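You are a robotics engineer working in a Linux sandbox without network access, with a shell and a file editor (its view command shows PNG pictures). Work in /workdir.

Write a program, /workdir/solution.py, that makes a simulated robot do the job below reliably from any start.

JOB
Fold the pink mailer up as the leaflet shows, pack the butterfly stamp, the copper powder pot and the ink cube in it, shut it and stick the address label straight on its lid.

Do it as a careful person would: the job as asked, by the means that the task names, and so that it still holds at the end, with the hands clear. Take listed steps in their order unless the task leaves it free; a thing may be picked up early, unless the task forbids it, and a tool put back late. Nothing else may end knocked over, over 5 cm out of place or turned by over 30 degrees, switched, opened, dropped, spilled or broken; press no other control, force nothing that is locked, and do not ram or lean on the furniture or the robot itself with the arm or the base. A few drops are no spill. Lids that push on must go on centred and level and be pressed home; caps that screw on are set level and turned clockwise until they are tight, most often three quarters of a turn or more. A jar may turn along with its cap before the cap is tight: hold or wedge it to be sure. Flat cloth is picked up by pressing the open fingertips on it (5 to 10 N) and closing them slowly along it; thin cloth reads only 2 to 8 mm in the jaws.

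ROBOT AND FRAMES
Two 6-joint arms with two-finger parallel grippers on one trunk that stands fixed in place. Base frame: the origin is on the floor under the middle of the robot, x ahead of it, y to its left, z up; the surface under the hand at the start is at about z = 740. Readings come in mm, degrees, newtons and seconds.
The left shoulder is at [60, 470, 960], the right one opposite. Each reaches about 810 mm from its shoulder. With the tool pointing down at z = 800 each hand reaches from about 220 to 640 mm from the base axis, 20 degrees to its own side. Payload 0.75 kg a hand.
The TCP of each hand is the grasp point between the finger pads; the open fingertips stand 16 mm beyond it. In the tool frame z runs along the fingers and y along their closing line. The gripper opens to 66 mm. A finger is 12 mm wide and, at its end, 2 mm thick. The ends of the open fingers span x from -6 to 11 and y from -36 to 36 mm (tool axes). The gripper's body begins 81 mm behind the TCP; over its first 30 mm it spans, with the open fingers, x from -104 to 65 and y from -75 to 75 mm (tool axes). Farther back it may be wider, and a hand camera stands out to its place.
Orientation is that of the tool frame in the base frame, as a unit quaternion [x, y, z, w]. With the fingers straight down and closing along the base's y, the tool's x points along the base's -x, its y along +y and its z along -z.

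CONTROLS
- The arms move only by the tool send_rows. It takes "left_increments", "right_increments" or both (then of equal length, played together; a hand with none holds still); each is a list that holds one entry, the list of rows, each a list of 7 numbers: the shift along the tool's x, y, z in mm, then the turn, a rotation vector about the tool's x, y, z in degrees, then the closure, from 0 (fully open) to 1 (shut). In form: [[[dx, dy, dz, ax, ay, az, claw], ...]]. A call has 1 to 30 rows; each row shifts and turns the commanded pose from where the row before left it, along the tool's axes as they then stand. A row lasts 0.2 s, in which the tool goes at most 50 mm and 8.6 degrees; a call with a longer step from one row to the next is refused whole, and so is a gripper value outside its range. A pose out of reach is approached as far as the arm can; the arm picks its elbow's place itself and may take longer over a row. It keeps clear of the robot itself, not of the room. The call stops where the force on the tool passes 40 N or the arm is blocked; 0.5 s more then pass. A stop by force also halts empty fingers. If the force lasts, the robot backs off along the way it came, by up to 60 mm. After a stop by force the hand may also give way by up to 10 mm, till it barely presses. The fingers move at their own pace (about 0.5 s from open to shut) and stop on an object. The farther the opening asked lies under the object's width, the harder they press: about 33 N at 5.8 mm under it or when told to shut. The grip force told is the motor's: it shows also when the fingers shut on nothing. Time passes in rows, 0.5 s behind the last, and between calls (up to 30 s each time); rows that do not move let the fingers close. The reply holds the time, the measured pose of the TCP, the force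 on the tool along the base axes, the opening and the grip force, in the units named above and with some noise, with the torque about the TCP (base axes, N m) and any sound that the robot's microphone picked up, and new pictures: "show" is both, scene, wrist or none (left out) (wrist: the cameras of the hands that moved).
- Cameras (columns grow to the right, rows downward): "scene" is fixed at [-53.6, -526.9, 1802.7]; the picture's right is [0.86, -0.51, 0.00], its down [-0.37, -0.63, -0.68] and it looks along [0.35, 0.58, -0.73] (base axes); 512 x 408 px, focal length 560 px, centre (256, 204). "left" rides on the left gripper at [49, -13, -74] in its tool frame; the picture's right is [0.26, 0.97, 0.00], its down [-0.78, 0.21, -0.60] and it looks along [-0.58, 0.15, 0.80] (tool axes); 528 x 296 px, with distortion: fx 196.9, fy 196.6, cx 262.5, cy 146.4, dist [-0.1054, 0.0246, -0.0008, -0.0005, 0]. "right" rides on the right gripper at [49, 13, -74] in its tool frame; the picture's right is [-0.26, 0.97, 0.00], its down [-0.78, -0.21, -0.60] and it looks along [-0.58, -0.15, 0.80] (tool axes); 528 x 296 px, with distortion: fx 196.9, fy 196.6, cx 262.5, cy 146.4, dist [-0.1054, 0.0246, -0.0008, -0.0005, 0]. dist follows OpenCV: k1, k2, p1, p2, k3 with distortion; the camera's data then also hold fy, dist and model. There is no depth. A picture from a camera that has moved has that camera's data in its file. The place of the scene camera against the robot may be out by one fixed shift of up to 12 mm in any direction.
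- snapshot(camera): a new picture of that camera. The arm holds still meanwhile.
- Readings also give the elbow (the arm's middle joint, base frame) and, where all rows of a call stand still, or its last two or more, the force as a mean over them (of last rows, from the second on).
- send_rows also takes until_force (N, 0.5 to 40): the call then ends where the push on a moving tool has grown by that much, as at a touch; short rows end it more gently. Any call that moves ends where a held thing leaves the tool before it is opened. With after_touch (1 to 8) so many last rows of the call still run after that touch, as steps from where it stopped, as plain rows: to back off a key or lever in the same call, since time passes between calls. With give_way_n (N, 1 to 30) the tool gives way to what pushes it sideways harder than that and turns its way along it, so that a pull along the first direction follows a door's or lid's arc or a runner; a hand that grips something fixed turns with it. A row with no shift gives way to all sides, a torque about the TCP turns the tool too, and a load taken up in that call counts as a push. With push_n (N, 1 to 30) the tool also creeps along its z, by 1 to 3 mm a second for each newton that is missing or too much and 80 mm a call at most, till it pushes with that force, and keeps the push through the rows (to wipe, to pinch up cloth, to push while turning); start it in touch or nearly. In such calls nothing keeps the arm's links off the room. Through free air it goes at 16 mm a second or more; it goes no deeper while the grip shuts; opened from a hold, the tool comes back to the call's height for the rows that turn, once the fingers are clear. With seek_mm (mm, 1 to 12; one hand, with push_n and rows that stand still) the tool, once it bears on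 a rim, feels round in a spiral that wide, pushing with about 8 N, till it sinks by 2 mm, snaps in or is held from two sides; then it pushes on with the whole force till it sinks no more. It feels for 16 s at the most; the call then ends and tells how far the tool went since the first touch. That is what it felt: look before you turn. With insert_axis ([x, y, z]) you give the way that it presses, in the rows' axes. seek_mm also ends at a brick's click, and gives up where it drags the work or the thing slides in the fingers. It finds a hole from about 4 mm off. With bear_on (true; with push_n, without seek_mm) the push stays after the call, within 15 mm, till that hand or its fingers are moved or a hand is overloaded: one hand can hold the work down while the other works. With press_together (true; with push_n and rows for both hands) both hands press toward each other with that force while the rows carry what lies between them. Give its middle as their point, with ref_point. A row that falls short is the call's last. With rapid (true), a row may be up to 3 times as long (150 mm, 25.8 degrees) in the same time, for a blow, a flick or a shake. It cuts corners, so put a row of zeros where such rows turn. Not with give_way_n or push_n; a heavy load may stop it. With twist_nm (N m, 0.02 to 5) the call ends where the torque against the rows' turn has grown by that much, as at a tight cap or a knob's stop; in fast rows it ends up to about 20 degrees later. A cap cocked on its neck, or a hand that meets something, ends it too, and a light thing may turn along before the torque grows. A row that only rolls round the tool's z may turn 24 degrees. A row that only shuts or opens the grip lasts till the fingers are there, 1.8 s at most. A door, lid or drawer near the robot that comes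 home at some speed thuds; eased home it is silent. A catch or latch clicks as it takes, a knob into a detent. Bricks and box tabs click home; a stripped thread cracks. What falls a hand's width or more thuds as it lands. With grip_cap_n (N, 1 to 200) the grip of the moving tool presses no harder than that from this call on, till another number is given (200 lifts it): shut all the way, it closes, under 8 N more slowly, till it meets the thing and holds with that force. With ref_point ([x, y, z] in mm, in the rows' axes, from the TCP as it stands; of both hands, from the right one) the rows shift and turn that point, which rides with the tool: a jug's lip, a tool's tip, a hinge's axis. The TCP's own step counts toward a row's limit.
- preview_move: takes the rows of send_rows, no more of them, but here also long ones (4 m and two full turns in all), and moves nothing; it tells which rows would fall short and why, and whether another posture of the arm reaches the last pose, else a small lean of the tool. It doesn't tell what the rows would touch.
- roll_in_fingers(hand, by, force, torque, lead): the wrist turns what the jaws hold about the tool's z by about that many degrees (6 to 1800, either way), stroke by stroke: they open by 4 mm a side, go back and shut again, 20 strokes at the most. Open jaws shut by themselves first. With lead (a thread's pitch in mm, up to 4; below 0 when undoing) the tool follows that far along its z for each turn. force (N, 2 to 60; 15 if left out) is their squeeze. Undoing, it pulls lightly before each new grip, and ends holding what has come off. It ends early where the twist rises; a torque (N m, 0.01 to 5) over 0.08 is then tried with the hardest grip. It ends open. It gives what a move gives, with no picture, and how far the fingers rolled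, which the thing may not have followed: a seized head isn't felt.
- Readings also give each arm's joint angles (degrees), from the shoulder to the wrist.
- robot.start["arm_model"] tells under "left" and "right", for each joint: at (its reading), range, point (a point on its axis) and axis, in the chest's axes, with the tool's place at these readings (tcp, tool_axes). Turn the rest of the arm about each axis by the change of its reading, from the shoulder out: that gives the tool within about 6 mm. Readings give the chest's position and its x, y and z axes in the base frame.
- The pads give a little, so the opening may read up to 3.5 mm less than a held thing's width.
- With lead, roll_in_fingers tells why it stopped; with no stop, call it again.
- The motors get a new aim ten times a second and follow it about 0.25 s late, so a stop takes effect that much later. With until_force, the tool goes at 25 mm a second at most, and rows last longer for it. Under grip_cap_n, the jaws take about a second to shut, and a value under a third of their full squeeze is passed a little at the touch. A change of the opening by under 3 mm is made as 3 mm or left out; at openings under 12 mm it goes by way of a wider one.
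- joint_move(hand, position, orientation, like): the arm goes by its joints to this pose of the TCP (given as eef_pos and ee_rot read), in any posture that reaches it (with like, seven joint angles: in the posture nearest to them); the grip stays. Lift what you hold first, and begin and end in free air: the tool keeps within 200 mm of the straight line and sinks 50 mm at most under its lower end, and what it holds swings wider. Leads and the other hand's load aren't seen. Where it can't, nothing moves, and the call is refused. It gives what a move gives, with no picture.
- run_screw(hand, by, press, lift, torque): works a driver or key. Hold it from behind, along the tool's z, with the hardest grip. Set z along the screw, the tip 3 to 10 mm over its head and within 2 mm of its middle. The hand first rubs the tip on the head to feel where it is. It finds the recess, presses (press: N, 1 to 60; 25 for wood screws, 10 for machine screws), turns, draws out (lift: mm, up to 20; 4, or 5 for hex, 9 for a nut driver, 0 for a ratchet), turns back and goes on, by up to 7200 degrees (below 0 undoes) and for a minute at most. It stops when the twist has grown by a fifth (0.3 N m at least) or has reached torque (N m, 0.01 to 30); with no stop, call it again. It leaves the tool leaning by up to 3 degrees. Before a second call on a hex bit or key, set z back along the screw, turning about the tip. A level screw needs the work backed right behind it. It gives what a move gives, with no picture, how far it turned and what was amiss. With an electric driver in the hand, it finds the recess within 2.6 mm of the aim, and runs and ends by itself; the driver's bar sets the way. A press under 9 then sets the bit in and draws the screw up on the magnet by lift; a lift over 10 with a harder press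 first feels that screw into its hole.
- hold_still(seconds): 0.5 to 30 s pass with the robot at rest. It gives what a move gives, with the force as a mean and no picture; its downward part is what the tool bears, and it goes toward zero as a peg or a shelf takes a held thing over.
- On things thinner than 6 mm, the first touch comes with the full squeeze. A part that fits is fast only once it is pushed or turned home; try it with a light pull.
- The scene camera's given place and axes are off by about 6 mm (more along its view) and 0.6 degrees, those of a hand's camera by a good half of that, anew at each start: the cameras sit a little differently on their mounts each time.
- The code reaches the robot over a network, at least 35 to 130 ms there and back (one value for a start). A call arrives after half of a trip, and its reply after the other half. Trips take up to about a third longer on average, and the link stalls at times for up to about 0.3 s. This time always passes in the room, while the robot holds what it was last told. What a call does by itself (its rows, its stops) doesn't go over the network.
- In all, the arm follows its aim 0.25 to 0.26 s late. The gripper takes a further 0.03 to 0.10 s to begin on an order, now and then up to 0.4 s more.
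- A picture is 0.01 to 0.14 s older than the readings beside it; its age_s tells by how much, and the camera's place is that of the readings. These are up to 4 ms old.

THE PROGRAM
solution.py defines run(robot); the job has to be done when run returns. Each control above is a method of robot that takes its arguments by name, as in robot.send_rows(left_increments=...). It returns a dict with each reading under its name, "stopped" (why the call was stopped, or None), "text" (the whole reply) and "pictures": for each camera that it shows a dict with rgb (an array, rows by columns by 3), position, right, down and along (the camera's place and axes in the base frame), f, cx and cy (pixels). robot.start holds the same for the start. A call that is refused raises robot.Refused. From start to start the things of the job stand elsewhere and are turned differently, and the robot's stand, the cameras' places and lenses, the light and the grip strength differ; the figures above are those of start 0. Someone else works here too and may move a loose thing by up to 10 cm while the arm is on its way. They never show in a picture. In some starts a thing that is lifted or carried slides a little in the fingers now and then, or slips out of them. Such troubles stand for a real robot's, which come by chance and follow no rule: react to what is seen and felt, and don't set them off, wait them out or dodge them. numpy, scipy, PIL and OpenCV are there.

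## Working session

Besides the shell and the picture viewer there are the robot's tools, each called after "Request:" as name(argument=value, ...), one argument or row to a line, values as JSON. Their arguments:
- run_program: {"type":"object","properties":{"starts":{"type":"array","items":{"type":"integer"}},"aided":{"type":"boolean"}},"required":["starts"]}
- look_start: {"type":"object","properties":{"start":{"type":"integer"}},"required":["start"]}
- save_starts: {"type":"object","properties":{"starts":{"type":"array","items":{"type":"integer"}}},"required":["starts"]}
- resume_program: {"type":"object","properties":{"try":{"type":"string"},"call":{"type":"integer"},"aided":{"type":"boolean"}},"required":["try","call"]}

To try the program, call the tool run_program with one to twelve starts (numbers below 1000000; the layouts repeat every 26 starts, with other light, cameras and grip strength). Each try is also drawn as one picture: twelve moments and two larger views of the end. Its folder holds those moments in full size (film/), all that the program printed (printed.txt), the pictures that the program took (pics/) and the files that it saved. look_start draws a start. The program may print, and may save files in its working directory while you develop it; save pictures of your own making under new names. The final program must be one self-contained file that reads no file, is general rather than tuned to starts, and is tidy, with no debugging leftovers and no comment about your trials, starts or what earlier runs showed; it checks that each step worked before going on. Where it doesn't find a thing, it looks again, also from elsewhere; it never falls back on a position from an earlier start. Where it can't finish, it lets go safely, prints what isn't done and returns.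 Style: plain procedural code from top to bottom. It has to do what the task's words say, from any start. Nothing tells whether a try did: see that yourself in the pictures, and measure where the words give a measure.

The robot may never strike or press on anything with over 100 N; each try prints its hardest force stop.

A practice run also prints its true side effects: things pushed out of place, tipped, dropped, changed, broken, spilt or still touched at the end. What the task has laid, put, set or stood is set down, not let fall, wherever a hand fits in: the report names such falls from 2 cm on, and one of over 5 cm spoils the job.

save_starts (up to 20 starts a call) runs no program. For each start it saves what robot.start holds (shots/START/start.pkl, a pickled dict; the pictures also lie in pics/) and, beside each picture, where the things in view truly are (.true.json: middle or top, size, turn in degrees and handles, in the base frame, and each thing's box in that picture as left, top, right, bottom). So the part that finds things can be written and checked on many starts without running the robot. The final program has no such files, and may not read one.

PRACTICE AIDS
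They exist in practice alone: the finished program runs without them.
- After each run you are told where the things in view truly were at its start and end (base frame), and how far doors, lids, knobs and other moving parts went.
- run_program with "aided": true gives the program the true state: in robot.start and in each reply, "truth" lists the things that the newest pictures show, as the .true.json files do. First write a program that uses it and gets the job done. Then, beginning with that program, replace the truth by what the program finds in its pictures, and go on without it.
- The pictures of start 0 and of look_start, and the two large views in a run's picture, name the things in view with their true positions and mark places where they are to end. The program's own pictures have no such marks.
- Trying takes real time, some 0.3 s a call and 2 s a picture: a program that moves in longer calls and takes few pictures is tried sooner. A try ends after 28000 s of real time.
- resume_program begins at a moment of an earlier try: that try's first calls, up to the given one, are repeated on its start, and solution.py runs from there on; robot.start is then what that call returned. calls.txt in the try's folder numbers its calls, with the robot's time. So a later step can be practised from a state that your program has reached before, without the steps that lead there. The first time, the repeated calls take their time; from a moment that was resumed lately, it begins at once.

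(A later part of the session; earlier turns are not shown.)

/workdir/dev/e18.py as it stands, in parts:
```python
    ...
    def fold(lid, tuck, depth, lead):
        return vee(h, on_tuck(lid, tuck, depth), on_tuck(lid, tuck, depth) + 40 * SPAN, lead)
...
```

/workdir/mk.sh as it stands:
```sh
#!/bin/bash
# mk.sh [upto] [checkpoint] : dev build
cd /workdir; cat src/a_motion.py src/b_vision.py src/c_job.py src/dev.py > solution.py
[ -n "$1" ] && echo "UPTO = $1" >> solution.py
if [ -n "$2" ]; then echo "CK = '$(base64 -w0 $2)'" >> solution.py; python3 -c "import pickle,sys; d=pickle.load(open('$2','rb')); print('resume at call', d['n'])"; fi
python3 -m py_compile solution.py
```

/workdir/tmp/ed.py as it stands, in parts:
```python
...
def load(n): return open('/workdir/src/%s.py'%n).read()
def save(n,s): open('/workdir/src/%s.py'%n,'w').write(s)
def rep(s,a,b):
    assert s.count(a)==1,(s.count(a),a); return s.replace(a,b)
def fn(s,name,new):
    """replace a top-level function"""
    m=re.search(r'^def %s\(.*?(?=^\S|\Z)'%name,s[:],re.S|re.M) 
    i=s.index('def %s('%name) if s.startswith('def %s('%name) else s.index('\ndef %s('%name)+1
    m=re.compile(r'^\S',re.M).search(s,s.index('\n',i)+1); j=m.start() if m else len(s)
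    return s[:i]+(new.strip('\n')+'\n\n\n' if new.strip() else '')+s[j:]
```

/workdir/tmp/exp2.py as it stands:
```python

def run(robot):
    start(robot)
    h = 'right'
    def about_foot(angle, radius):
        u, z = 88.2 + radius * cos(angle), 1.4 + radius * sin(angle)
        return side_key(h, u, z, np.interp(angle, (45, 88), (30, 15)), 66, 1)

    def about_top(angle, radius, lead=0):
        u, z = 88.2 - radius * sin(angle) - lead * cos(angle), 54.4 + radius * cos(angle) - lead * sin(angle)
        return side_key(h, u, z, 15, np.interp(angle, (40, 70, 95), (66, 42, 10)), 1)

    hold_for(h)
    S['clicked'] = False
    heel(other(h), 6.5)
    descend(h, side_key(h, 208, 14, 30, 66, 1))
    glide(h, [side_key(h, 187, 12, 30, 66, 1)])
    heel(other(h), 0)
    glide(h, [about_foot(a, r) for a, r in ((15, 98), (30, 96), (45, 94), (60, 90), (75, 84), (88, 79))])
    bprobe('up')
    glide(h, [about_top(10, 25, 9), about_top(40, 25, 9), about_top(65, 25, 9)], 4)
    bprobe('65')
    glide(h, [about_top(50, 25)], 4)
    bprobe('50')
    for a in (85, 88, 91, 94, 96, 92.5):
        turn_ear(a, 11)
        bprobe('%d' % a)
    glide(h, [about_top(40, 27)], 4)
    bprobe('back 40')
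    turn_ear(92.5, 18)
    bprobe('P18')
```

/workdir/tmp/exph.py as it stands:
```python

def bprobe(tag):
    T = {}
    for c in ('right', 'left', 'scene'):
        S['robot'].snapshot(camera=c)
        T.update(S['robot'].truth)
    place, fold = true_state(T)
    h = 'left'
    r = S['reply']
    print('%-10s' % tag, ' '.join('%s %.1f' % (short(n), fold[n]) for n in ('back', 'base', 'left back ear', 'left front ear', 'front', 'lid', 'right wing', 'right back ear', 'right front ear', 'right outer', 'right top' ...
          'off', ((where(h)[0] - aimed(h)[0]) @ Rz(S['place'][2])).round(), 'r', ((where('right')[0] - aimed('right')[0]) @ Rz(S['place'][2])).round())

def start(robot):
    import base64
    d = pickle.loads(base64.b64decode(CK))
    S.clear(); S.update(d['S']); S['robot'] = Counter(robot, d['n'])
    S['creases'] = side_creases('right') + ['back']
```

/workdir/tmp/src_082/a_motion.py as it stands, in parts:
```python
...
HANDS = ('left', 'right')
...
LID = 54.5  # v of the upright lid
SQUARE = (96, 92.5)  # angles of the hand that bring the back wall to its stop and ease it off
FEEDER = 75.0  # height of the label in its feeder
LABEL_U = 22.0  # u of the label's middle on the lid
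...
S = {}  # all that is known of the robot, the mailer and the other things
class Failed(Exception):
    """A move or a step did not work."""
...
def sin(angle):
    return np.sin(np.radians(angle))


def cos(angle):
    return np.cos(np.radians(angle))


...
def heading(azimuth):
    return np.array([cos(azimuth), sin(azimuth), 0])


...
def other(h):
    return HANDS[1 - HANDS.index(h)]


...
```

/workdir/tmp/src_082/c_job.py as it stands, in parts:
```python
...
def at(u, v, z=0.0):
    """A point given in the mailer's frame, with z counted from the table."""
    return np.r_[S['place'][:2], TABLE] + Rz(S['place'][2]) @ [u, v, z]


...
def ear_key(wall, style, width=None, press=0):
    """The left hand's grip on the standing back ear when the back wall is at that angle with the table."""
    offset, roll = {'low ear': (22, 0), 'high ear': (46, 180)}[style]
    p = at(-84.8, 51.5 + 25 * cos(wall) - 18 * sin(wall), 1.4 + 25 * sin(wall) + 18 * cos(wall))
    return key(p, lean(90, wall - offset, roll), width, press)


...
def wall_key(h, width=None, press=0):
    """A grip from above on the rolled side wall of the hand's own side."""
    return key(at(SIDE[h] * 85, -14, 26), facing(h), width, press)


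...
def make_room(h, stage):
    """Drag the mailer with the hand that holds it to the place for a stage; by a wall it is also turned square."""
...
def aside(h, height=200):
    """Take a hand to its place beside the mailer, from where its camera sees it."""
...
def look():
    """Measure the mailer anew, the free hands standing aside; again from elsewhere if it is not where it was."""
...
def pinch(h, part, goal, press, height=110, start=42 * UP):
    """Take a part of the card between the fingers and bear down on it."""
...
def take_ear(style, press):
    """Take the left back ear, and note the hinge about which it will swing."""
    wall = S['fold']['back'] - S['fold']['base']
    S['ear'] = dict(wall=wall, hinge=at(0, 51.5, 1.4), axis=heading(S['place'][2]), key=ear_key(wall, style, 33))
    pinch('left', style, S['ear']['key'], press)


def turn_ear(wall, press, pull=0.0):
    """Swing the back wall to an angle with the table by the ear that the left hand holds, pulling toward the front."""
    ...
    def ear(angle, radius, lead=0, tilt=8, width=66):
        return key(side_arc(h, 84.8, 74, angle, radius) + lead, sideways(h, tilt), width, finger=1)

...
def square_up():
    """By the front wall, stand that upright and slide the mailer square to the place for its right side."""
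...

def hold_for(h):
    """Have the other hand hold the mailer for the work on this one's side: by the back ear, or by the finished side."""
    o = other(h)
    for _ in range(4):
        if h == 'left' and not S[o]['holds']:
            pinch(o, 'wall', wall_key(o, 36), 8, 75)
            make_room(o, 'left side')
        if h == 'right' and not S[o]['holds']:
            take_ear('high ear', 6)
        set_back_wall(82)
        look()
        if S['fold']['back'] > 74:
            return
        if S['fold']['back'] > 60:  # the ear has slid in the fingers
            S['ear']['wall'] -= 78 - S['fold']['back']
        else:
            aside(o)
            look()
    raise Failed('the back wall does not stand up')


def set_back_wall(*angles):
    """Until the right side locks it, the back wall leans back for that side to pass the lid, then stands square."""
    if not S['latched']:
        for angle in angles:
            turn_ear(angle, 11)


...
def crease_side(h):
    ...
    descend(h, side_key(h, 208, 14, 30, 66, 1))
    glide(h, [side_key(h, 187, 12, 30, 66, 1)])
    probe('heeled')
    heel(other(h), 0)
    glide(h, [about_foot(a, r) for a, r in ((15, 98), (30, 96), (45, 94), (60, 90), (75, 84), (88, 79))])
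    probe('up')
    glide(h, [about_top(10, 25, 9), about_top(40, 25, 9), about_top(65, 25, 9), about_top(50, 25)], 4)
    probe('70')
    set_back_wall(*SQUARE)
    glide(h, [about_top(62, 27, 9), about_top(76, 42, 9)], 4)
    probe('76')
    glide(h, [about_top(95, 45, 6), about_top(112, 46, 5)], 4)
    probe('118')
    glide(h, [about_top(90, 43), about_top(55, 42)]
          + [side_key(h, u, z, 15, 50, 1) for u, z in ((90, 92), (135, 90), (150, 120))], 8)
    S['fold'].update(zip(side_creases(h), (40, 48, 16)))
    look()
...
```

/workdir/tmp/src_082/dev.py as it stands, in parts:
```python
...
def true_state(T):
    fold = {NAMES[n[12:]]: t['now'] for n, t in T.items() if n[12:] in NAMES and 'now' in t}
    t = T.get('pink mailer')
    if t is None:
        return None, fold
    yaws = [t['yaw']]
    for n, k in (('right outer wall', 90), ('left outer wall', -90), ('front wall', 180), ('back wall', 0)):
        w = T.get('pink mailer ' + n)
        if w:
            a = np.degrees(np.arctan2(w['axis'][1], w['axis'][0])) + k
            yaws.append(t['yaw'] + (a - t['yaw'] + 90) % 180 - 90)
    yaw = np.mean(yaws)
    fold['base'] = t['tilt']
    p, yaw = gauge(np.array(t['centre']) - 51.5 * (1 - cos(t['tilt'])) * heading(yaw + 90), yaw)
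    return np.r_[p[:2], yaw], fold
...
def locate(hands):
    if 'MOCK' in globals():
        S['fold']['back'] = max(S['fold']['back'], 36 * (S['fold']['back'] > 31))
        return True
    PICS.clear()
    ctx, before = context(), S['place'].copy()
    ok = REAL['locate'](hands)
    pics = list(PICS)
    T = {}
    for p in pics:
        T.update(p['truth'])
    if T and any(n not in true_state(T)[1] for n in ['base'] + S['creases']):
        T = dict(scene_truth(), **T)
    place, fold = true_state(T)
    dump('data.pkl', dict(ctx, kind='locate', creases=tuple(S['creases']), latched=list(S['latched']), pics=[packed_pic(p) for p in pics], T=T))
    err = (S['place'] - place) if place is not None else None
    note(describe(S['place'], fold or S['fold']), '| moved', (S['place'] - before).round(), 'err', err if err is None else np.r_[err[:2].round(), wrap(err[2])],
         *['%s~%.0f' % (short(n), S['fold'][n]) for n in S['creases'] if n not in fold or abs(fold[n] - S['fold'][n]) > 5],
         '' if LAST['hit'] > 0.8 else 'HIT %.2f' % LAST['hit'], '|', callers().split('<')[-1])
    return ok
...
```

Request:
resume_program(
  try="083_start1011",
  call=331,
  aided=true,
)

```text
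start 1011: the program ran to its end; ended at 750 s after 61 calls; force stops 0; side effects: kit box left front ear is still touched; kit box left back ear is still touched; kit box right inner is still touched; picture: runs/085_start1011/film.png
truly, at the start (base frame, mm): pink mailer middle [332.0, -33.0, 741.0], turned -118.0 degrees; butterfly stamp middle [455.0, 206.0, 752.0], turned 76.0 degrees; pink mailer inside top [335.0, -35.0, 743.0], turned -118.0 degrees; copper powder pot middle [380.0, 243.0, 758.0], turned -6.0 degrees; ink cube middle [293.0, 287.0, 750.0], turned -74.0 degrees; address label middle [508.0, -315.0, 815.0], turned -87.0 degrees; pink mailer right back ear middle [348.0, -164.0, 741.0], turned to 0.0 degrees (shut 90.0, open 0.0); pink mailer right outer wall middle [277.0, -134.0, 741.0], turned to -0.0 degrees (shut 90.0, open 0.0); pink mailer back wall middle [401.0, -71.0, 741.0], turned to -0.0 degrees (shut 90.0, open 0.0); pink mailer right wall top middle [263.0, -161.0, 741.0], turned to -0.0 degrees (shut 90.0, open 0.0); pink mailer right inner wall middle [249.0, -186.0, 741.0], turned to 0.0 degrees (shut 90.0, open 0.0); pink mailer right front ear middle [213.0, -91.0, 741.0], turned to -0.0 degrees (shut 90.0, open 0.0); pink mailer right lid wing middle [422.0, -192.0, 741.0], turned to 0.0 degrees (shut 90.0, open 0.0); pink mailer front wall middle [264.0, 4.0, 741.0], turned to 0.0 degrees (shut 90.0, open 0.0); pink mailer lid middle [468.0, -107.0, 741.0], turned to -0.0 degrees (shut 90.0, open 0.0); pink mailer left back ear middle [450.0, 24.0, 741.0], turned to 0.0 degrees (shut 90.0, open 0.0)
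truly, at the end (base frame, mm): pink mailer middle [361.0, 6.0, 741.0], turned -92.0 degrees; butterfly stamp middle [497.0, 218.0, 752.0], turned 19.0 degrees; pink mailer inside top [365.0, 6.0, 743.0], turned -92.0 degrees; copper powder pot middle [380.0, 243.0, 758.0], turned -6.0 degrees; address label middle [508.0, -315.0, 815.0], turned -87.0 degrees; pink mailer left back ear middle [394.0, 90.0, 768.0], turned to 91.3 degrees (shut 90.0, open 0.0); pink mailer right inner wall middle [359.0, -60.0, 813.0], turned to 3.9 degrees (shut 90.0, open 0.0); pink mailer left outer wall middle [364.0, 121.0, 742.0], turned to 1.0 degrees (shut 90.0, open 0.0); pink mailer left front ear middle [334.0, 93.0, 767.0], turned to 86.2 degrees (shut 90.0, open 0.0); pink mailer right wall top middle [358.0, -84.0, 797.0], turned to 57.1 degrees (shut 90.0, open 0.0); pink mailer left wall top middle [365.0, 151.0, 742.0], turned to 0.1 degrees (shut 90.0, open 0.0); pink mailer right front ear middle [329.0, -78.0, 767.0], turned to 89.1 degrees (shut 90.0, open 0.0); pink mailer left lid wing middle [420.0, 100.0, 845.0], turned to 0.0 degrees (shut 90.0, open 0.0); pink mailer right outer wall middle [358.0, -84.0, 768.0], turned to 85.4 degrees (shut 90.0, open 0.0); pink mailer front wall middle [310.0, 8.0, 768.0], turned to 90.0 degrees (shut 90.0, open 0.0); pink mailer back wall middle [414.0, 5.0, 768.0], turned to 87.4 degrees (shut 90.0, open 0.0)
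truly, parts that move: pink mailer right back ear turns from 90 (shut) to 0 (open) degrees: 0 at the start, 0 to 90.7 on the way, 89.1 at the end; pink mailer right outer wall turns from 90 (shut) to 0 (open) degrees: -0 at the start, -0 to 89.4 on the way, 85.4 at the end; pink mailer back wall turns from 90 (shut) to 0 (open) degrees: -0 at the start, -0 to 87.4 on the way, 87.4 at the end; pink mailer right wall top turns from 90 (shut) to 0 (open) degrees: -0 at the start, -0 to 82 on the way, 57.1 at the end; pink mailer right inner wall turns from 90 (shut) to 0 (open) degrees: 0 at the start, 0 to 10.2 on the way, 3.9 at the end; pink mailer right front ear turns from 90 (shut) to 0 (open) degrees: -0 at the start, -0 to 89.4 on the way, 89.1 at the end; pink mailer right lid wing turns from 90 (shut) to 0 (open) degrees: 0 at the start, 0 to 0 on the way, 0 at the end; pink mailer front wall turns from 90 (shut) to 0 (open) degrees: 0 at the start, 0 to 92 on the way, 90 at the end
up         B 82.3 Lbe 92.3 Lfe 86.1 Rfe 89.0 Rout 83.8 Rtop 5.7 Rin 4.6 d [-3.  3. -2.] off [-4.  1. -1.] r [-1. -3. -0.]
65         Lbe 92.5 Lfe 86.1 F 89.7 Rfe 89.4 Rout 89.4 Rtop 82.0 Rin 10.2 d [-3.  3. -3.] off [-4.  2. -1.] r [-3. -2.  3.]
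50         Lbe 92.5 Lfe 86.1 F 89.7 Rfe 88.8 Rout 82.1 Rtop 71.2 Rin 6.1 d [-3.  3. -3.] off [-4.  2. -1.] r [ 1. -3. -4.]
85         Lbe 92.2 Lfe 86.1 F 89.7 Rfe 88.8 Rout 82.1 Rtop 70.9 Rin 6.0 d [-3.  3. -3.] off [-4.  2. -1.] r [ 1. -3. -4.]
88         Lbe 92.0 Lfe 86.1 F 89.7 Rbe 89.1 Rfe 88.8 Rout 82.0 Rtop 70.6 Rin 6.0 d [-3.  3. -3.] off [-4.  2. -1.] r [ 1. -3. -4.]
91         Lbe 92.2 Lfe 86.0 F 90.1 Rfe 88.8 Rout 82.0 Rtop 70.3 Rin 5.9 d [-3.  3. -3.] off [-4.  3. -1.] r [ 1. -3. -4.]
94         Lbe 92.2 Lfe 86.9 F 92.0 Rbe 89.1 Rfe 89.1 Rout 81.9 Rtop 70.0 Rin 5.9 d [-3.  3. -3.] off [-4.  6.  2.] r [ 1. -3. -3.]
96         Lbe 92.0 Lfe 88.7 F 90.7 Rbe 89.1 Rfe 88.9 Rout 81.9 Rtop 69.6 Rin 5.8 d [-3.  3. -3.] off [-4.  6.  2.] r [ 1. -3. -3.]
92         Lbe 91.6 Lfe 86.3 F 90.1 Rbe 89.1 Rfe 88.9 Rout 81.9 Rtop 69.2 Rin 5.8 d [-3.  3. -3.] off [-4.  6.  1.] r [ 1. -3. -3.]
back 40    B 85.6 Lbe 91.8 Lfe 86.2 F 90.1 Rfe 89.0 Rout 84.3 Rtop 59.9 Rin 4.3 d [-3.  3. -3.] off [-4.  6.  1.] r [-0. -3. -5.]
P18        B 87.4 Lbe 91.3 Lfe 86.2 F 90.1 Rfe 89.1 Rout 85.4 Rtop 57.1 Rin 3.9 d [-3.  3. -3.] off [-4.  5.  1.] r [-1. -3. -4.]
```

```bash
cd /workdir && ls dev tmp/*.py | tr '\n' ' '; sed -n 60,330p src/b_vision.py
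```

```text
tmp/a1.py tmp/a10.py tmp/a2.py tmp/a3.py tmp/a3b.py tmp/a4.py tmp/a5.py tmp/a6.py tmp/a7.py tmp/a8.py tmp/a9.py tmp/comp.py tmp/crops.py tmp/data.py tmp/e1.py tmp/e2.py tmp/e3.py tmp/e4.py tmp/e68.py tmp/e69.py tmp/e70.py tmp/e71.py tmp/e72.py tmp/e73.py tmp/e74.py tmp/e75.py tmp/e76.py tmp/e77.py tmp/e78.py tmp/e79.py tmp/e80.py tmp/e_fix1.py tmp/e_tidy1.py tmp/ed.py tmp/exp1.py tmp/exp2.py tmp/exph.py tmp/f1.py tmp/feed.py tmp/geo.py tmp/lb.py tmp/leafpos.py tmp/lint.py tmp/log.py tmp/mavg.py tmp/mont.py tmp/moved.py tmp/mp.py tmp/mset.py tmp/mtest.py tmp/mworst.py tmp/offs.py tmp/offs_lib.py tmp/plat.py tmp/q.py tmp/s1.py tmp/sd.py tmp/solution_080.py tmp/solution_081.py tmp/solution_082.py tmp/st1.py tmp/stiff.py tmp/stiff2.py tmp/tmpl.py tmp/top.py tmp/top2.py tmp/v1.py tmp/v10.py tmp/v11.py tmp/v12.py tmp/v13.py tmp/v14.py tmp/v2.py tmp/v3.py tmp/v4.py tmp/v5.py tmp/v6.py tmp/v7.py tmp/v8.py tmp/v9.py tmp/veq.py tmp/views.py tmp/vis.py tmp/vlib.py tmp/w.py tmp/yaw.py  dev: dbg.py e1.py e10.py e11.py e12.py e13.py e14.py e15.py e16.py e17.py e18.py e2.py e3.py e4.py e5.py e6.py e7.py e8.py e9.py kin.py lib.py lib_old.py mock.py see.py 
def panel_masks(outline):
    """A panel on the flat blank, one pixel a millimetre with u = v = 0 at (210, 110), softened for each coarseness."""
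    fine = np.zeros((370 * 8, 420 * 8), np.uint8)
    cv2.fillPoly(fine, [np.int32(np.round((np.array(outline) + [210.5, 110.5]) * 8 - 0.5))], 255)
    mask = cv2.resize(fine, (420, 370), interpolation=cv2.INTER_AREA).astype(np.float32) / 255
    return {k: cv2.GaussianBlur(mask, (0, 0), 0.8 * k) for k in (1, 2, 4)}


RIM, RIM_NORMAL = edge_points(blank_outline(), 0.5)
RIM_TREE = cKDTree(RIM)
PANELS = make_panels()
PANEL_EDGE = {name: panel_edge(panel[3]) for name, panel in PANELS.items()}
PANEL_MASKS = {name: panel_masks(panel[3]) for name, panel in PANELS.items()}
INDEX = {name: 3 + i for i, name in enumerate(PANELS)}  # the mailer's parameters: x, y, yaw and its creases' angles


def panel_frames(fold, place):
    """For each panel the turn and shift that take its flat (u, v, 0) to the base frame."""
    frames = {None: (Rz(place[2]), np.array([place[0], place[1], TABLE + CARD / 2]))}
    for name, (parent, crease, out, _) in PANELS.items():
        R, t = frames[parent]
        Q = rotv(np.radians(fold.get(name, 0.0)) * np.array([out[1], -out[0], 0]))
        c = np.array([crease[0], crease[1], 0])
        frames[name] = R @ Q, t + R @ (c - Q @ c)
    del frames[None]
    return frames


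def card_points(fold, place):
    """Points along the edges of all panels, in the base frame."""
    return np.vstack([PANEL_EDGE[name][::6] @ R.T + t for name, (R, t) in panel_frames(fold, place).items()])


# ---------------------------------------------------------------- cameras and colours

def view(h):
    """A new picture of a hand's camera, with the arm's joint angles and the camera's seat on the hand."""
    pic = dict(S['robot'].snapshot(camera=h)['pictures'][h])
    c, C = np.array(pic['position'], float), square(np.array([pic['right'], pic['down'], pic['along']]).T)
    p, R = S[h]['read']
    pic.update(hand=h, q=S[h]['q'].copy(), seat=(R.T @ (c - p), R.T @ C))
    return pic


def camera(pic, zero=None, mount=None):
    """Place and axes of a picture's camera, corrected by the joints' zeros and the error of its mount."""
    arm = S[pic['hand']]
    zero = arm['zero'] if zero is None else zero
    mount = arm['mount'] if mount is None else mount
    p, R = fk(arm, pic['q'] + zero)[:2]
    return p + R @ (pic['seat'][0] + mount[:3]), R @ rotv(mount[3:]) @ pic['seat'][1]


def project(pic, P):
    """The pixels of points given in the camera's frame."""
    k1, k2, p1, p2, _ = pic['dist']
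    z = np.maximum(P[..., 2], 1e-3)
    x, y = P[..., 0] / z, P[..., 1] / z
    r2 = np.minimum(x * x + y * y, 6)
    k = 1 + k1 * r2 + k2 * r2 * r2
    x, y = x * k + 2 * p1 * x * y + p2 * (r2 + 2 * x * x), y * k + p1 * (r2 + 2 * y * y) + 2 * p2 * x * y
    return np.stack([pic['f'] * x + pic['cx'], pic['fy'] * y + pic['cy']], -1)


def rays(pic, uv):
    """The rays of pixels in the camera's frame."""
    k1, k2, p1, p2, _ = pic['dist']
    uv = np.asarray(uv, float).reshape(-1, 2)
    x = xd = (uv[:, 0] - pic['cx']) / pic['f']
    y = yd = (uv[:, 1] - pic['cy']) / pic['fy']
    for _ in range(20):
        r2 = x * x + y * y
        k = 1 + k1 * r2 + k2 * r2 * r2
        x, y = (xd - 2 * p1 * x * y - p2 * (r2 + 2 * x * x)) / k, (yd - p1 * (r2 + 2 * y * y) - 2 * p2 * x * y) / k
    return np.stack([x, y, np.ones_like(x)], -1)


def blurred(image, sigma):
    return cv2.GaussianBlur(image.astype(np.float32), (0, 0), sigma)


def shrunk(image, k):
    return cv2.resize(image, None, fx=1 / k, fy=1 / k, interpolation=cv2.INTER_AREA)


def without_specks(mask):
    return cv2.morphologyEx(mask.astype(np.uint8), cv2.MORPH_OPEN, np.ones((3, 3)))


def lit(rgb, share):
    """Where a picture has more than a share of the brightness of its light parts."""
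    brightness = blurred(rgb.max(-1), 0.7)
    return brightness > share * np.percentile(brightness, 85)


def colours(rgb):
    """How pink and how red each pixel is, whatever its brightness."""
    L = np.log(blurred(rgb, 0.7) + 6)
    return L[..., 2] + 0.6 * L[..., 0] - 1.6 * L[..., 1], L[..., 0] - L[..., 1]


def dark_mask(rgb):
    """Where a picture shows the robot or something else that is dark and colourless."""
    return without_specks(~lit(rgb, 0.42) & (colours(rgb)[1] < 0.25) | ~lit(rgb, 0.25))


def card_colour(rgb):
    """The pinkness of the card in a picture that shows much of the flat blank."""
    pinkness = colours(rgb)[0][lit(rgb, 0.42)]
    return np.median(pinkness[pinkness > np.percentile(pinkness, 97) - 0.15])


def card_share(rgb, level):
    """How much of each pixel is pink card; along its edges by the mix of the colours on either side."""
    mix = blurred(rgb.astype(np.float32) @ np.float32([0.45, -1.45, 1]), 0.6)
    pinkness, redness = colours(rgb)
    pink = without_specks((pinkness > level - 0.14) & (redness > 0.1) & lit(rgb, 0.25))
    core, near = cv2.erode(pink, np.ones((3, 3))), cv2.dilate(pink, np.ones((7, 7)))
    rest = 1 - np.maximum(near, cv2.dilate(dark_mask(rgb), np.ones((5, 5))))
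    high, low = [blurred(mix * w, 4) / (blurred(w, 4) + 1e-6) for w in (core, rest)]
    share = np.clip((mix - low) / np.maximum(high - low, 4), 0, 1) * near
    return np.maximum(share, cv2.erode(pink, np.ones((5, 5))))


# ---------------------------------------------------------------- finding the mailer

def read_card(pic):
    """A picture at coarseness 1, 2 and 4, with each pixel's ray, weight and weighted share of card."""
    card = card_share(pic['rgb'], S[pic['hand']]['pink'])
    weight = 1 - cv2.dilate(dark_mask(pic['rgb']), np.ones((5, 5))).astype(np.float32)
    rows, columns = card.shape
    D = rays(pic, np.mgrid[:columns, :rows].T + 0.5).reshape(rows, columns, 3).astype(np.float32)
    return {k: dict(pic, k=k, pose=camera(pic), rays=shrunk(D, k), weight=shrunk(weight, k),
                    card=shrunk(card * weight, k)) for k in (1, 2, 4)}


def draw_mailer(pic, frames):
    """The share of card that each pixel would show."""
    c, C = pic['pose']
    card = np.zeros_like(pic['card'])
    for name, (R, t) in frames.items():
        uv = project(pic, (PANEL_EDGE[name][::4] @ R.T + t - c) @ C) / pic['k']
        (x0, y0), (x1, y1) = np.maximum([uv.min(0) - 4, uv.max(0) + 5], 0).astype(int)
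        box, eye = np.s_[y0:y1, x0:x1], (R.T @ (c - t)).astype(np.float32)
        if card[box].size and abs(eye[2]) > CARD:
            D = cv2.transform(pic['rays'][box], R.T @ C)
            depth = -eye[2] / (D[..., 2] + 1e-9)
            u, v = eye[0] + 210 + depth * D[..., 0], eye[1] + 110 + depth * D[..., 1]
            card[box] += (depth > 0) * cv2.remap(PANEL_MASKS[name][pic['k']], u, v, cv2.INTER_LINEAR)
    return np.minimum(card, 1)


def unlike(views, x, k, blur=0.8):
    """Pixel by pixel, how the mailer with place and angles x differs from the pictures."""
    frames = panel_frames(dict(zip(PANELS, x[3:])), x[:3])
    differences = [draw_mailer(v[k], frames) * v[k]['weight'] - v[k]['card'] for v in views]
    return k * np.concatenate([blurred(d, blur).ravel() for d in differences])


def confirmed(views, x):
    """The share of the mailer's outline that the pictures fill with card."""
    frames = panel_frames(dict(zip(PANELS, x[3:])), x[:3])
    drawn = [draw_mailer(v[2], frames) for v in views]
    filled, visible = [sum(np.sum(d * v[2][part]) for d, v in zip(drawn, views)) for part in ('card', 'weight')]
    return filled / (visible + 30)


def believed(creases=()):
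    """The mailer's place and angles as last known, and how far each may be out."""
    return (np.r_[S['place'], [S['fold'][name] for name in PANELS]],
            np.r_[15, 15, 6, [15 if name in creases else 2 for name in PANELS]])


def cost(r, x, prior):
    """The pixels' differences r, weighed against how far x lies from what is expected."""
    return r @ r + TRUST * np.log1p(((x - prior[0]) / prior[1]) ** 2).sum()


def scan(views, x, prior, i, grid):
    """The best of x and of its variants that have the values of a grid from index i on."""
    options = [x] + [np.r_[x[:i], values, x[i + np.size(values):]] for values in grid]
    return min(options, key=lambda y: cost(unlike(views, y, 4), y, prior))


def refine(views, x, prior, free, k, rounds, blur=0.8):
    """Damped Gauss-Newton steps on some of the parameters, each drawn toward what is expected of it."""
    r = unlike(views, x, k, blur)
    for _ in range(rounds):
        J = np.array([unlike(views, x + k * e, k, blur) - unlike(views, x - k * e, k, blur)
                      for e in np.eye(len(x))[free]]) / (2 * k)
        pull = (TRUST / (prior[1] ** 2 + (x - prior[0]) ** 2))[free]
        step = np.zeros(len(x))
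        step[free] = -np.linalg.solve(J @ J.T + np.diag(pull + 0.02), J @ r + pull * (x - prior[0])[free])
        options = [(r, x)] + [(unlike(views, x + f * step, k, blur), x + f * step) for f in (0.4, 1, 2)]
        r, better = min(options, key=lambda option: cost(*option, prior))
        x, change = better, np.abs(better - x).max()
        if change < 0.25 * k:
            break
    return x


def fit_place(views, x, prior, reach=100):
    """Try places within a reach, then turns, and refine the best."""
    x = scan(views, x, prior, 0, x[:2] + reach * np.mgrid[-1:1:9j, -1:1:9j].reshape(2, -1).T)
    x = scan(views, x, prior, 2, x[2] + np.arange(-40, 41, 8))
    return refine(views, x, prior, [0, 1, 2], 4, 8, 1.5)


def fit_creases(views, x, prior, creases):
    """Try each crease at all angles; the three of a side go together."""
    for name in creases:
        grid = np.arange(0, 31, 5) if name == 'base' else np.arange(-40, 131, 8)
        if name.endswith('outer'):
            grid = [(a, min(0.7 * b, 90), max(0.3 * b, b - 90)) for a in range(0, 91, 10) for b in range(0, 181, 20)]
        if not name.endswith(('top', 'inner')):
            x = scan(views, x, prior, INDEX[name], grid)
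    return x


def fit_mailer(views, creases):
    """The parameters of the mailer that explain the pictures best; the creases named may have moved far."""
    prior = believed(creases)
    refolded = fit_creases(views, prior[0], prior, creases)
    guesses = [prior[0], refolded] if np.any(refolded != prior[0]) else [prior[0]]
    options = [fit_creases(views, fit_place(views, x, prior), prior, creases) for x in guesses]
    x = min(options, key=lambda y: cost(unlike(views, y, 4), y, prior))
    free = [0, 1, 2] + [INDEX[name] for name in PANELS if name in creases or name not in S['latched'] + ['base']]
    for k, rounds in ((4, 4), (2, 3), (1, 2)):
        x = refine(views, x, prior, free, k, rounds)
    return x


def locate(hands):
    """Measure the mailer's place and the creases that are being worked on with the cameras of some hands."""
    views = [read_card(view(h)) for h in hands]
    creases = S['creases']
    if S['fold']['back'] > 20 and not (S['latched'] or 'base' in creases or any(S[h]['press'] for h in HANDS)):
        creases = ['base'] + creases  # the lid's weight may rock a base up that nothing holds down
    x = fit_mailer(views, creases)
    if confirmed(views, x) < 0.6:
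        return False
    S['place'] = np.r_[x[:2], wrap(x[2])]
    S['fold'].update({name: x[INDEX[name]] for name in creases})
    S['fold']['base'] = max(S['fold']['base'], 0)
    return True


def find_blank():
    """Find the flat blank anywhere in front of the robot."""
    pics = [view(h) for h in HANDS]
    for pic in pics:
        S[pic['hand']]['pink'] = card_colour(pic['rgb'])
    views, prior = [read_card(pic) for pic in pics], believed()
    x = scan(views, prior[0], prior, 0, np.mgrid[240:561:40, -200:241:40, -180:180:20].reshape(3, -1).T)
    x = fit_place(views, x, prior, 40)
    S['place'] = np.r_[x[:2], wrap(x[2])]
    return confirmed(views, x) > 0.6


# ---------------------------------------------------------------- calibrating on the flat blank

def pink_edge(rgb, level):
    """Pixels on the outline of the card."""
    big = cv2.resize(card_share(rgb, level), None, fx=4, fy=4, interpolation=cv2.INTER_LINEAR) > 0.5
    lines = cv2.findContours(big.astype(np.uint8), cv2.RETR_EXTERNAL, cv2.CHAIN_APPROX_NONE)[0]
    uv = (np.vstack([[[0, 0]]] + [c[:, 0] for c in lines if cv2.contourArea(c) > 1000])[::8] + 0.5) / 4
    clear = cv2.erode(1 - dark_mask(rgb), np.ones((9, 9)), borderValue=0)
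    return uv[clear[uv[:, 1].astype(int), uv[:, 0].astype(int)] > 0]
```

```bash
cd /workdir && cat tmp/ed.py && cat > tmp/e84.py <<'EOF'
from ed import *
import re
def sub(path, a, b, n=1):
    s = open(path).read()
    assert s.count(a) == n, (a, s.count(a))
    open(path, 'w').write(s.replace(a, b))
J, M = '../src/c_job.py', '../src/a_motion.py'
sub(J, """    offset, roll = {'low ear': (22, 0), 'high ear': (46, 180)}[style]
    p = at(-84.8, 51.5 + 25 * cos(wall) - 18 * sin(wall), 1.4 + 25 * sin(wall) + 18 * cos(wall))
""", """    up, out, offset, roll = {'low ear': (25, 18, 22, 0), 'high ear': (30, 15, 50, 180)}[style]
    p = at(-84.8, 51.5 + up * cos(wall) - out * sin(wall), 1.4 + up * sin(wall) + out * cos(wall))
""")
EOF
cd tmp && python3 e84.py && cd .. && sed -i 's/for a in (85, 88, 91, 94, 96, 92.5):/for a in (88, 91, 93, 96, 99, 102, 92):/' tmp/exp2.py && ./mk.sh 15 runs/083_start1011/ck_12.pkl && cat tmp/exph.py tmp/exp2.py >> solution.py
```

```text
import re
def load(n): return open('/workdir/src/%s.py'%n).read()
def save(n,s): open('/workdir/src/%s.py'%n,'w').write(s)
def rep(s,a,b):
    assert s.count(a)==1,(s.count(a),a); return s.replace(a,b)
def fn(s,name,new):
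    """replace a top-level function"""
    m=re.search(r'^def %s\(.*?(?=^\S|\Z)'%name,s[:],re.S|re.M) 
    i=s.index('def %s('%name) if s.startswith('def %s('%name) else s.index('\ndef %s('%name)+1
    m=re.compile(r'^\S',re.M).search(s,s.index('\n',i)+1); j=m.start() if m else len(s)
    return s[:i]+(new.strip('\n')+'\n\n\n' if new.strip() else '')+s[j:]
resume at call 331
```

Request:
resume_program(
  try="083_start1011",
  call=331,
  aided=true,
)

```text
start 1011: the program ran to its end; ended at 751 s after 64 calls; force stops 0; side effects: kit box left back ear is still touched; kit box right inner is still touched; picture: runs/086_start1011/film.png
truly, at the start (base frame, mm): pink mailer middle [332.0, -33.0, 741.0], turned -118.0 degrees; butterfly stamp middle [455.0, 206.0, 752.0], turned 76.0 degrees; pink mailer inside top [335.0, -35.0, 743.0], turned -118.0 degrees; copper powder pot middle [380.0, 243.0, 758.0], turned -6.0 degrees; ink cube middle [293.0, 287.0, 750.0], turned -74.0 degrees; address label middle [508.0, -315.0, 815.0], turned -87.0 degrees; pink mailer right back ear middle [348.0, -164.0, 741.0], turned to 0.0 degrees (shut 90.0, open 0.0); pink mailer right outer wall middle [277.0, -134.0, 741.0], turned to -0.0 degrees (shut 90.0, open 0.0); pink mailer back wall middle [401.0, -71.0, 741.0], turned to -0.0 degrees (shut 90.0, open 0.0); pink mailer right wall top middle [263.0, -161.0, 741.0], turned to -0.0 degrees (shut 90.0, open 0.0); pink mailer right inner wall middle [249.0, -186.0, 741.0], turned to 0.0 degrees (shut 90.0, open 0.0); pink mailer right front ear middle [213.0, -91.0, 741.0], turned to -0.0 degrees (shut 90.0, open 0.0); pink mailer right lid wing middle [422.0, -192.0, 741.0], turned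 to 0.0 degrees (shut 90.0, open 0.0); pink mailer front wall middle [264.0, 4.0, 741.0], turned to 0.0 degrees (shut 90.0, open 0.0); pink mailer lid middle [468.0, -107.0, 741.0], turned to -0.0 degrees (shut 90.0, open 0.0); pink mailer left back ear middle [450.0, 24.0, 741.0], turned to 0.0 degrees (shut 90.0, open 0.0)
truly, at the end (base frame, mm): pink mailer middle [360.0, 6.0, 742.0], turned -91.0 degrees; butterfly stamp middle [497.0, 218.0, 752.0], turned 19.0 degrees; pink mailer inside top [364.0, 6.0, 743.0], turned -91.0 degrees; copper powder pot middle [380.0, 243.0, 758.0], turned -6.0 degrees; ink cube middle [293.0, 287.0, 750.0], turned -74.0 degrees; address label middle [508.0, -315.0, 815.0], turned -87.0 degrees; pink mailer left back ear middle [392.0, 90.0, 768.0], turned to 90.9 degrees (shut 90.0, open 0.0); pink mailer right inner wall middle [359.0, -61.0, 811.0], turned to 8.8 degrees (shut 90.0, open 0.0); pink mailer left outer wall middle [362.0, 121.0, 742.0], turned to 0.8 degrees (shut 90.0, open 0.0); pink mailer left front ear middle [332.0, 93.0, 767.0], turned to 86.2 degrees (shut 90.0, open 0.0); pink mailer right wall top middle [359.0, -86.0, 796.0], turned to 59.5 degrees (shut 90.0, open 0.0); pink mailer left wall top middle [362.0, 151.0, 742.0], turned to 0.1 degrees (shut 90.0, open 0.0); pink mailer left lid wing middle [421.0, 101.0, 845.0], turned to 0.0 degrees (shut 90.0, open 0.0); pink mailer right front ear middle [329.0, -79.0, 767.0], turned to 88.9 degrees (shut 90.0, open 0.0); pink mailer right outer wall middle [359.0, -86.0, 768.0], turned to 82.9 degrees (shut 90.0, open 0.0); pink mailer front wall middle [308.0, 7.0, 768.0], turned to 89.7 degrees (shut 90.0, open 0.0)
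truly, parts that move: pink mailer right back ear turns from 90 (shut) to 0 (open) degrees: 0 at the start, 0 to 90.7 on the way, 89 at the end; pink mailer right outer wall turns from 90 (shut) to 0 (open) degrees: -0 at the start, -0 to 90.6 on the way, 82.9 at the end; pink mailer back wall turns from 90 (shut) to 0 (open) degrees: -0 at the start, -0 to 80.8 on the way, 80.7 at the end; pink mailer right wall top turns from 90 (shut) to 0 (open) degrees: -0 at the start, -0 to 77 on the way, 59.5 at the end; pink mailer right inner wall turns from 90 (shut) to 0 (open) degrees: 0 at the start, 0 to 18.5 on the way, 8.8 at the end; pink mailer right front ear turns from 90 (shut) to 0 (open) degrees: -0 at the start, -0 to 93.2 on the way, 88.9 at the end; pink mailer right lid wing turns from 90 (shut) to 0 (open) degrees: 0 at the start, -3.3 to 0 on the way, -3.3 at the end; pink mailer front wall turns from 90 (shut) to 0 (open) degrees: 0 at the start, 0 to 89.8 on the way, 89.7 at the end
up         B 80.7 Lbe 91.6 Lfe 86.1 Rfe 88.9 Rout 83.2 Rtop 5.7 Rin 4.5 d [-3.  3. -2.] off [-4.  0. -1.] r [ 1. -3. -3.]
65         Lbe 91.8 Lfe 86.1 F 89.6 Rfe 91.8 Rout 90.5 Rtop 74.8 Rin 18.5 d [-3.  3. -2.] off [-3.  0. -1.] r [-2. -2.  3.]
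50         Lbe 91.9 Lfe 86.1 Rbe 88.1 Rfe 88.5 Rout 78.4 Rtop 75.9 Rin 11.3 d [-3.  3. -2.] off [-3.  0. -1.] r [ 3. -2. -7.]
88         Lbe 91.7 Lfe 86.1 Rbe 88.1 Rfe 88.5 Rout 78.5 Rtop 75.0 Rin 11.2 d [-3.  3. -2.] off [-4.  1. -1.] r [ 3. -2. -6.]
91         Lbe 91.2 Lfe 86.1 Rbe 88.6 Rfe 88.5 Rout 78.4 Rtop 74.6 Rin 11.2 d [-3.  3. -2.] off [-4.  1. -1.] r [ 3. -2. -6.]
93         Lbe 91.3 Lfe 86.1 Rwing -0.6 Rbe 89.0 Rfe 88.5 Rout 78.5 Rtop 74.3 Rin 11.1 d [-3.  3. -2.] off [-4.  1. -0.] r [ 3. -2. -6.]
96         Lbe 91.4 Lfe 86.1 Rwing -3.2 Rbe 89.0 Rfe 88.5 Rout 78.4 Rtop 74.2 Rin 10.9 d [-3.  3. -2.] off [-4.  3.  0.] r [ 3. -2. -6.]
99         Lbe 91.5 Lfe 86.1 Rwing -3.2 Rbe 89.0 Rfe 88.5 Rout 78.4 Rtop 74.1 Rin 10.9 d [-3.  3. -2.] off [-4.  4.  1.] r [ 3. -2. -5.]
102        Lbe 91.3 Lfe 87.7 Rwing -3.3 Rbe 89.0 Rfe 88.5 Rout 78.4 Rtop 73.9 Rin 10.9 d [-3.  3. -2.] off [-5.  5.  2.] r [ 3. -2. -5.]
92         Lbe 90.7 Lfe 86.2 F 89.7 Rbe 89.0 Rfe 88.5 Rout 78.5 Rtop 72.8 Rin 10.8 d [-4.  3. -2.] off [-5.  4.  1.] r [ 3. -2. -5.]
back 40    Lbe 90.9 Lfe 86.2 F 89.7 Rfe 88.8 Rout 82.0 Rtop 61.8 Rin 9.2 d [-4.  3. -2.] off [-5.  4.  1.] r [ 0. -3. -6.]
P18        Lbe 90.9 Lfe 86.2 F 89.7 Rfe 88.9 Rout 82.9 Rtop 59.5 Rin 8.8 d [-4.  3. -2.] off [-5.  3.  0.] r [-0. -3. -5.]
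```

```bash
cd /workdir && ls runs/086_start1011/pics | tail -8; python3 - <<'EOF'
from PIL import Image
import glob
fs=sorted(glob.glob('/workdir/runs/086_start1011/pics/*.png'))[-3:]
ims=[Image.open(f).convert('RGB') for f in fs]
print(fs)
W=Image.new('RGB',(1056+528,816),'white')
W.paste(ims[0].resize((1056,592),Image.LANCZOS),(0,0))
W.paste(ims[1],(1056,0))
s=ims[2]; W.paste(s.crop((180,120,356,290)).resize((528,510),Image.LANCZOS),(1056,300))
W.save('/workdir/tmp/m.png')
EOF
```

```text
439_scene.json
439_scene.png
441_right.json
441_right.png
442_left.json
442_left.png
443_scene.json
443_scene.png
['/workdir/runs/086_start1011/pics/441_right.png', '/workdir/runs/086_start1011/pics/442_left.png', '/workdir/runs/086_start1011/pics/443_scene.png']
```

View /workdir/tmp/m.png

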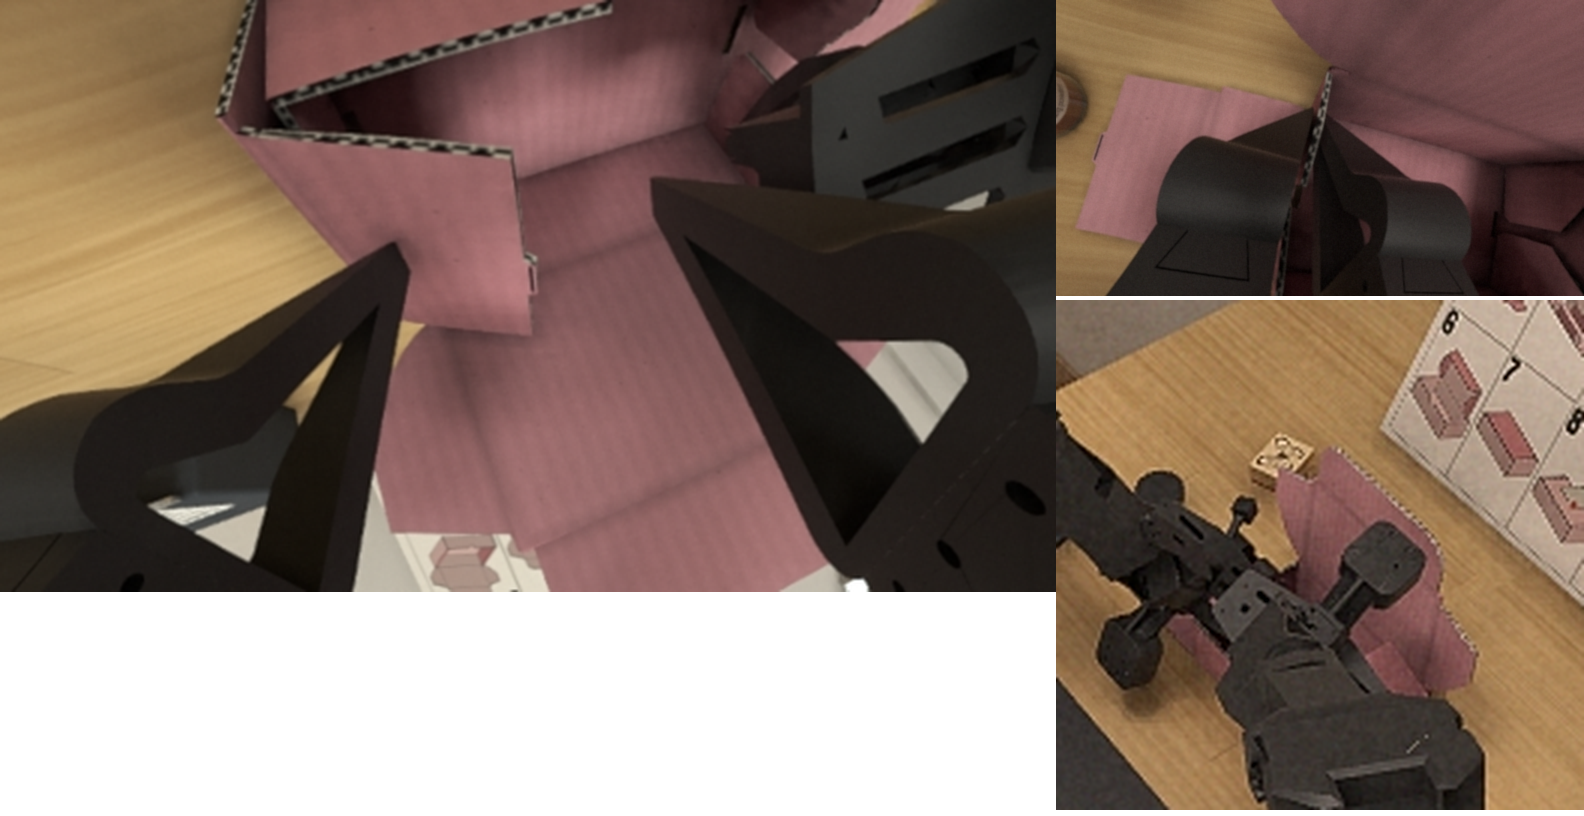

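```bash
cd /workdir && python3 - <<'EOF'
import json,glob
f=sorted(glob.glob('runs/086_start1011/pics/*right.json'))[-1]
d=json.load(open(f)); print(d.keys())
EOF
python3 - <<'EOF'
import pickle
f=open('/workdir/runs/083_start1011/data.pkl','rb')
L=[]
while True:
    try: L.append(pickle.load(f))
    except EOFError: break
r=[x for x in L if x['kind']=='locate'][-8]
for k,v in r['T'].items():
    if 'ear' in k or 'wing' in k: print(v)
EOF
```

```text
dict_keys(['position', 'right', 'down', 'along', 'f', 'cx', 'cy', 'fy', 'dist', 'model', 'age_s'])
{'name': 'pink mailer left back ear', 'centre': [392.0, 87.0, 769.0], 'handles': [[374.0, 86.0, 768.0]], 'moves': 'turns', 'axis': [0.14, -0.01, 0.99], 'pivot': [414.0, 87.0, 768.0], 'now': 94.6, 'shut_open': [90.0, 0.0]}
{'name': 'pink mailer left front ear', 'centre': [329.0, 92.0, 768.0], 'handles': [[346.0, 91.0, 765.0]], 'moves': 'turns', 'axis': [0.05, 0.0, -1.0], 'pivot': [307.0, 94.0, 769.0], 'now': 89.9, 'shut_open': [90.0, 0.0]}
{'name': 'pink mailer left lid wing', 'centre': [426.0, 98.0, 844.0], 'handles': [[429.0, 115.0, 855.0]], 'moves': 'turns', 'axis': [0.15, -0.01, 0.99], 'pivot': [424.0, 79.0, 842.0], 'now': 0.0, 'shut_open': [90.0, 0.0]}
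{'name': 'pink mailer right back ear', 'centre': [382.0, -81.0, 769.0], 'handles': [[364.0, -79.0, 768.0]], 'moves': 'turns', 'axis': [-0.14, 0.01, -0.99], 'pivot': [404.0, -82.0, 768.0], 'now': 90.9, 'shut_open': [90.0, 0.0]}
```

```bash
cd /workdir && cat > tmp/e85.py <<'EOF'
from ed import *
s = load('a_motion')
s = rep(s, "SQUARE = (96, 92.5)  # angles of the hand that bring the back wall to its stop and ease it off\n", "")
save('a_motion', s)
s = load('c_job')
s = fn(s, 'hold_for', '''
def hold_for(h):
    """Have the other hand hold the mailer for the work on this one's side: by the finished side, or by the back ear."""
    o = other(h)
    if h == 'left':
        if not S[o]['holds']:
            pinch(o, 'wall', wall_key(o, 36), 8, 75)
            make_room(o, 'left side')
        return look()
    for _ in range(3):
        if not S[o]['holds']:
            if S['fold']['base'] > 12:
                square_up()
            take_ear('high ear', 6)
        turn_ear(82, 11)  # leaning back, the lid lets the side pass
        look()
        slip = 82 - S['fold']['back']
        S['ear'].update(wall=S['ear']['wall'] - slip, slip=S['ear']['slip'] + slip)
        if S['ear']['slip'] < 8:
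            return
        aside(o)
        look()
    raise Failed('the back wall does not stand up')
''')
s = fn(s, 'set_back_wall', '''
def square_back_wall():
    """Stand the back wall upright, so that its ear fits under a side; the first finished side then keeps it so."""
    if not S['latched']:
        turn_ear(92, 11)
''')
s = s.replace("set_back_wall(*SQUARE)", "square_back_wall()")
s = rep(s, "S['ear'] = dict(wall=wall, hinge=at(0, 51.5, 1.4), axis=heading(S['place'][2]), key=ear_key(wall, style, 33))\n    pinch('left', style, S['ear']['key'], press)",
 "goal = ear_key(wall, style, 33)\n    S['ear'] = dict(wall=wall, slip=0, hinge=at(0, 51.5, 1.4), axis=heading(S['place'][2]), key=goal)\n    pinch('left', style, goal, press)")
save('c_job', s)
s = load('dev')
s = rep(s, "    t = T.get('pink mailer')\n", """    for n in HANDS:
        e = T.get('pink mailer %s back ear' % n)
        if e and 'back' not in fold and abs(e['axis'][2]) > 0.5:
            fold['back'] = np.degrees(np.arctan2(abs(e['axis'][2]), np.sign(e['axis'][2]) * (np.array(e['axis']) @ heading(S['place'][2] + 90)))) + T.get('pink mailer', {}).get('tilt', 0)
    t = T.get('pink mailer')
""")
s = rep(s, "if n not in fold or abs(fold[n] - S['fold'][n]) > 5]", "if n not in fold or n == 'back' or abs(fold[n] - S['fold'][n]) > 5]")
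save('dev', s)
EOF
cd tmp && python3 e85.py && cd .. && grep -n "SQUARE\|set_back_wall" src/*.py; ./mk.sh 15 runs/083_start1011/ck_12.pkl
```

```text
resume at call 331
```

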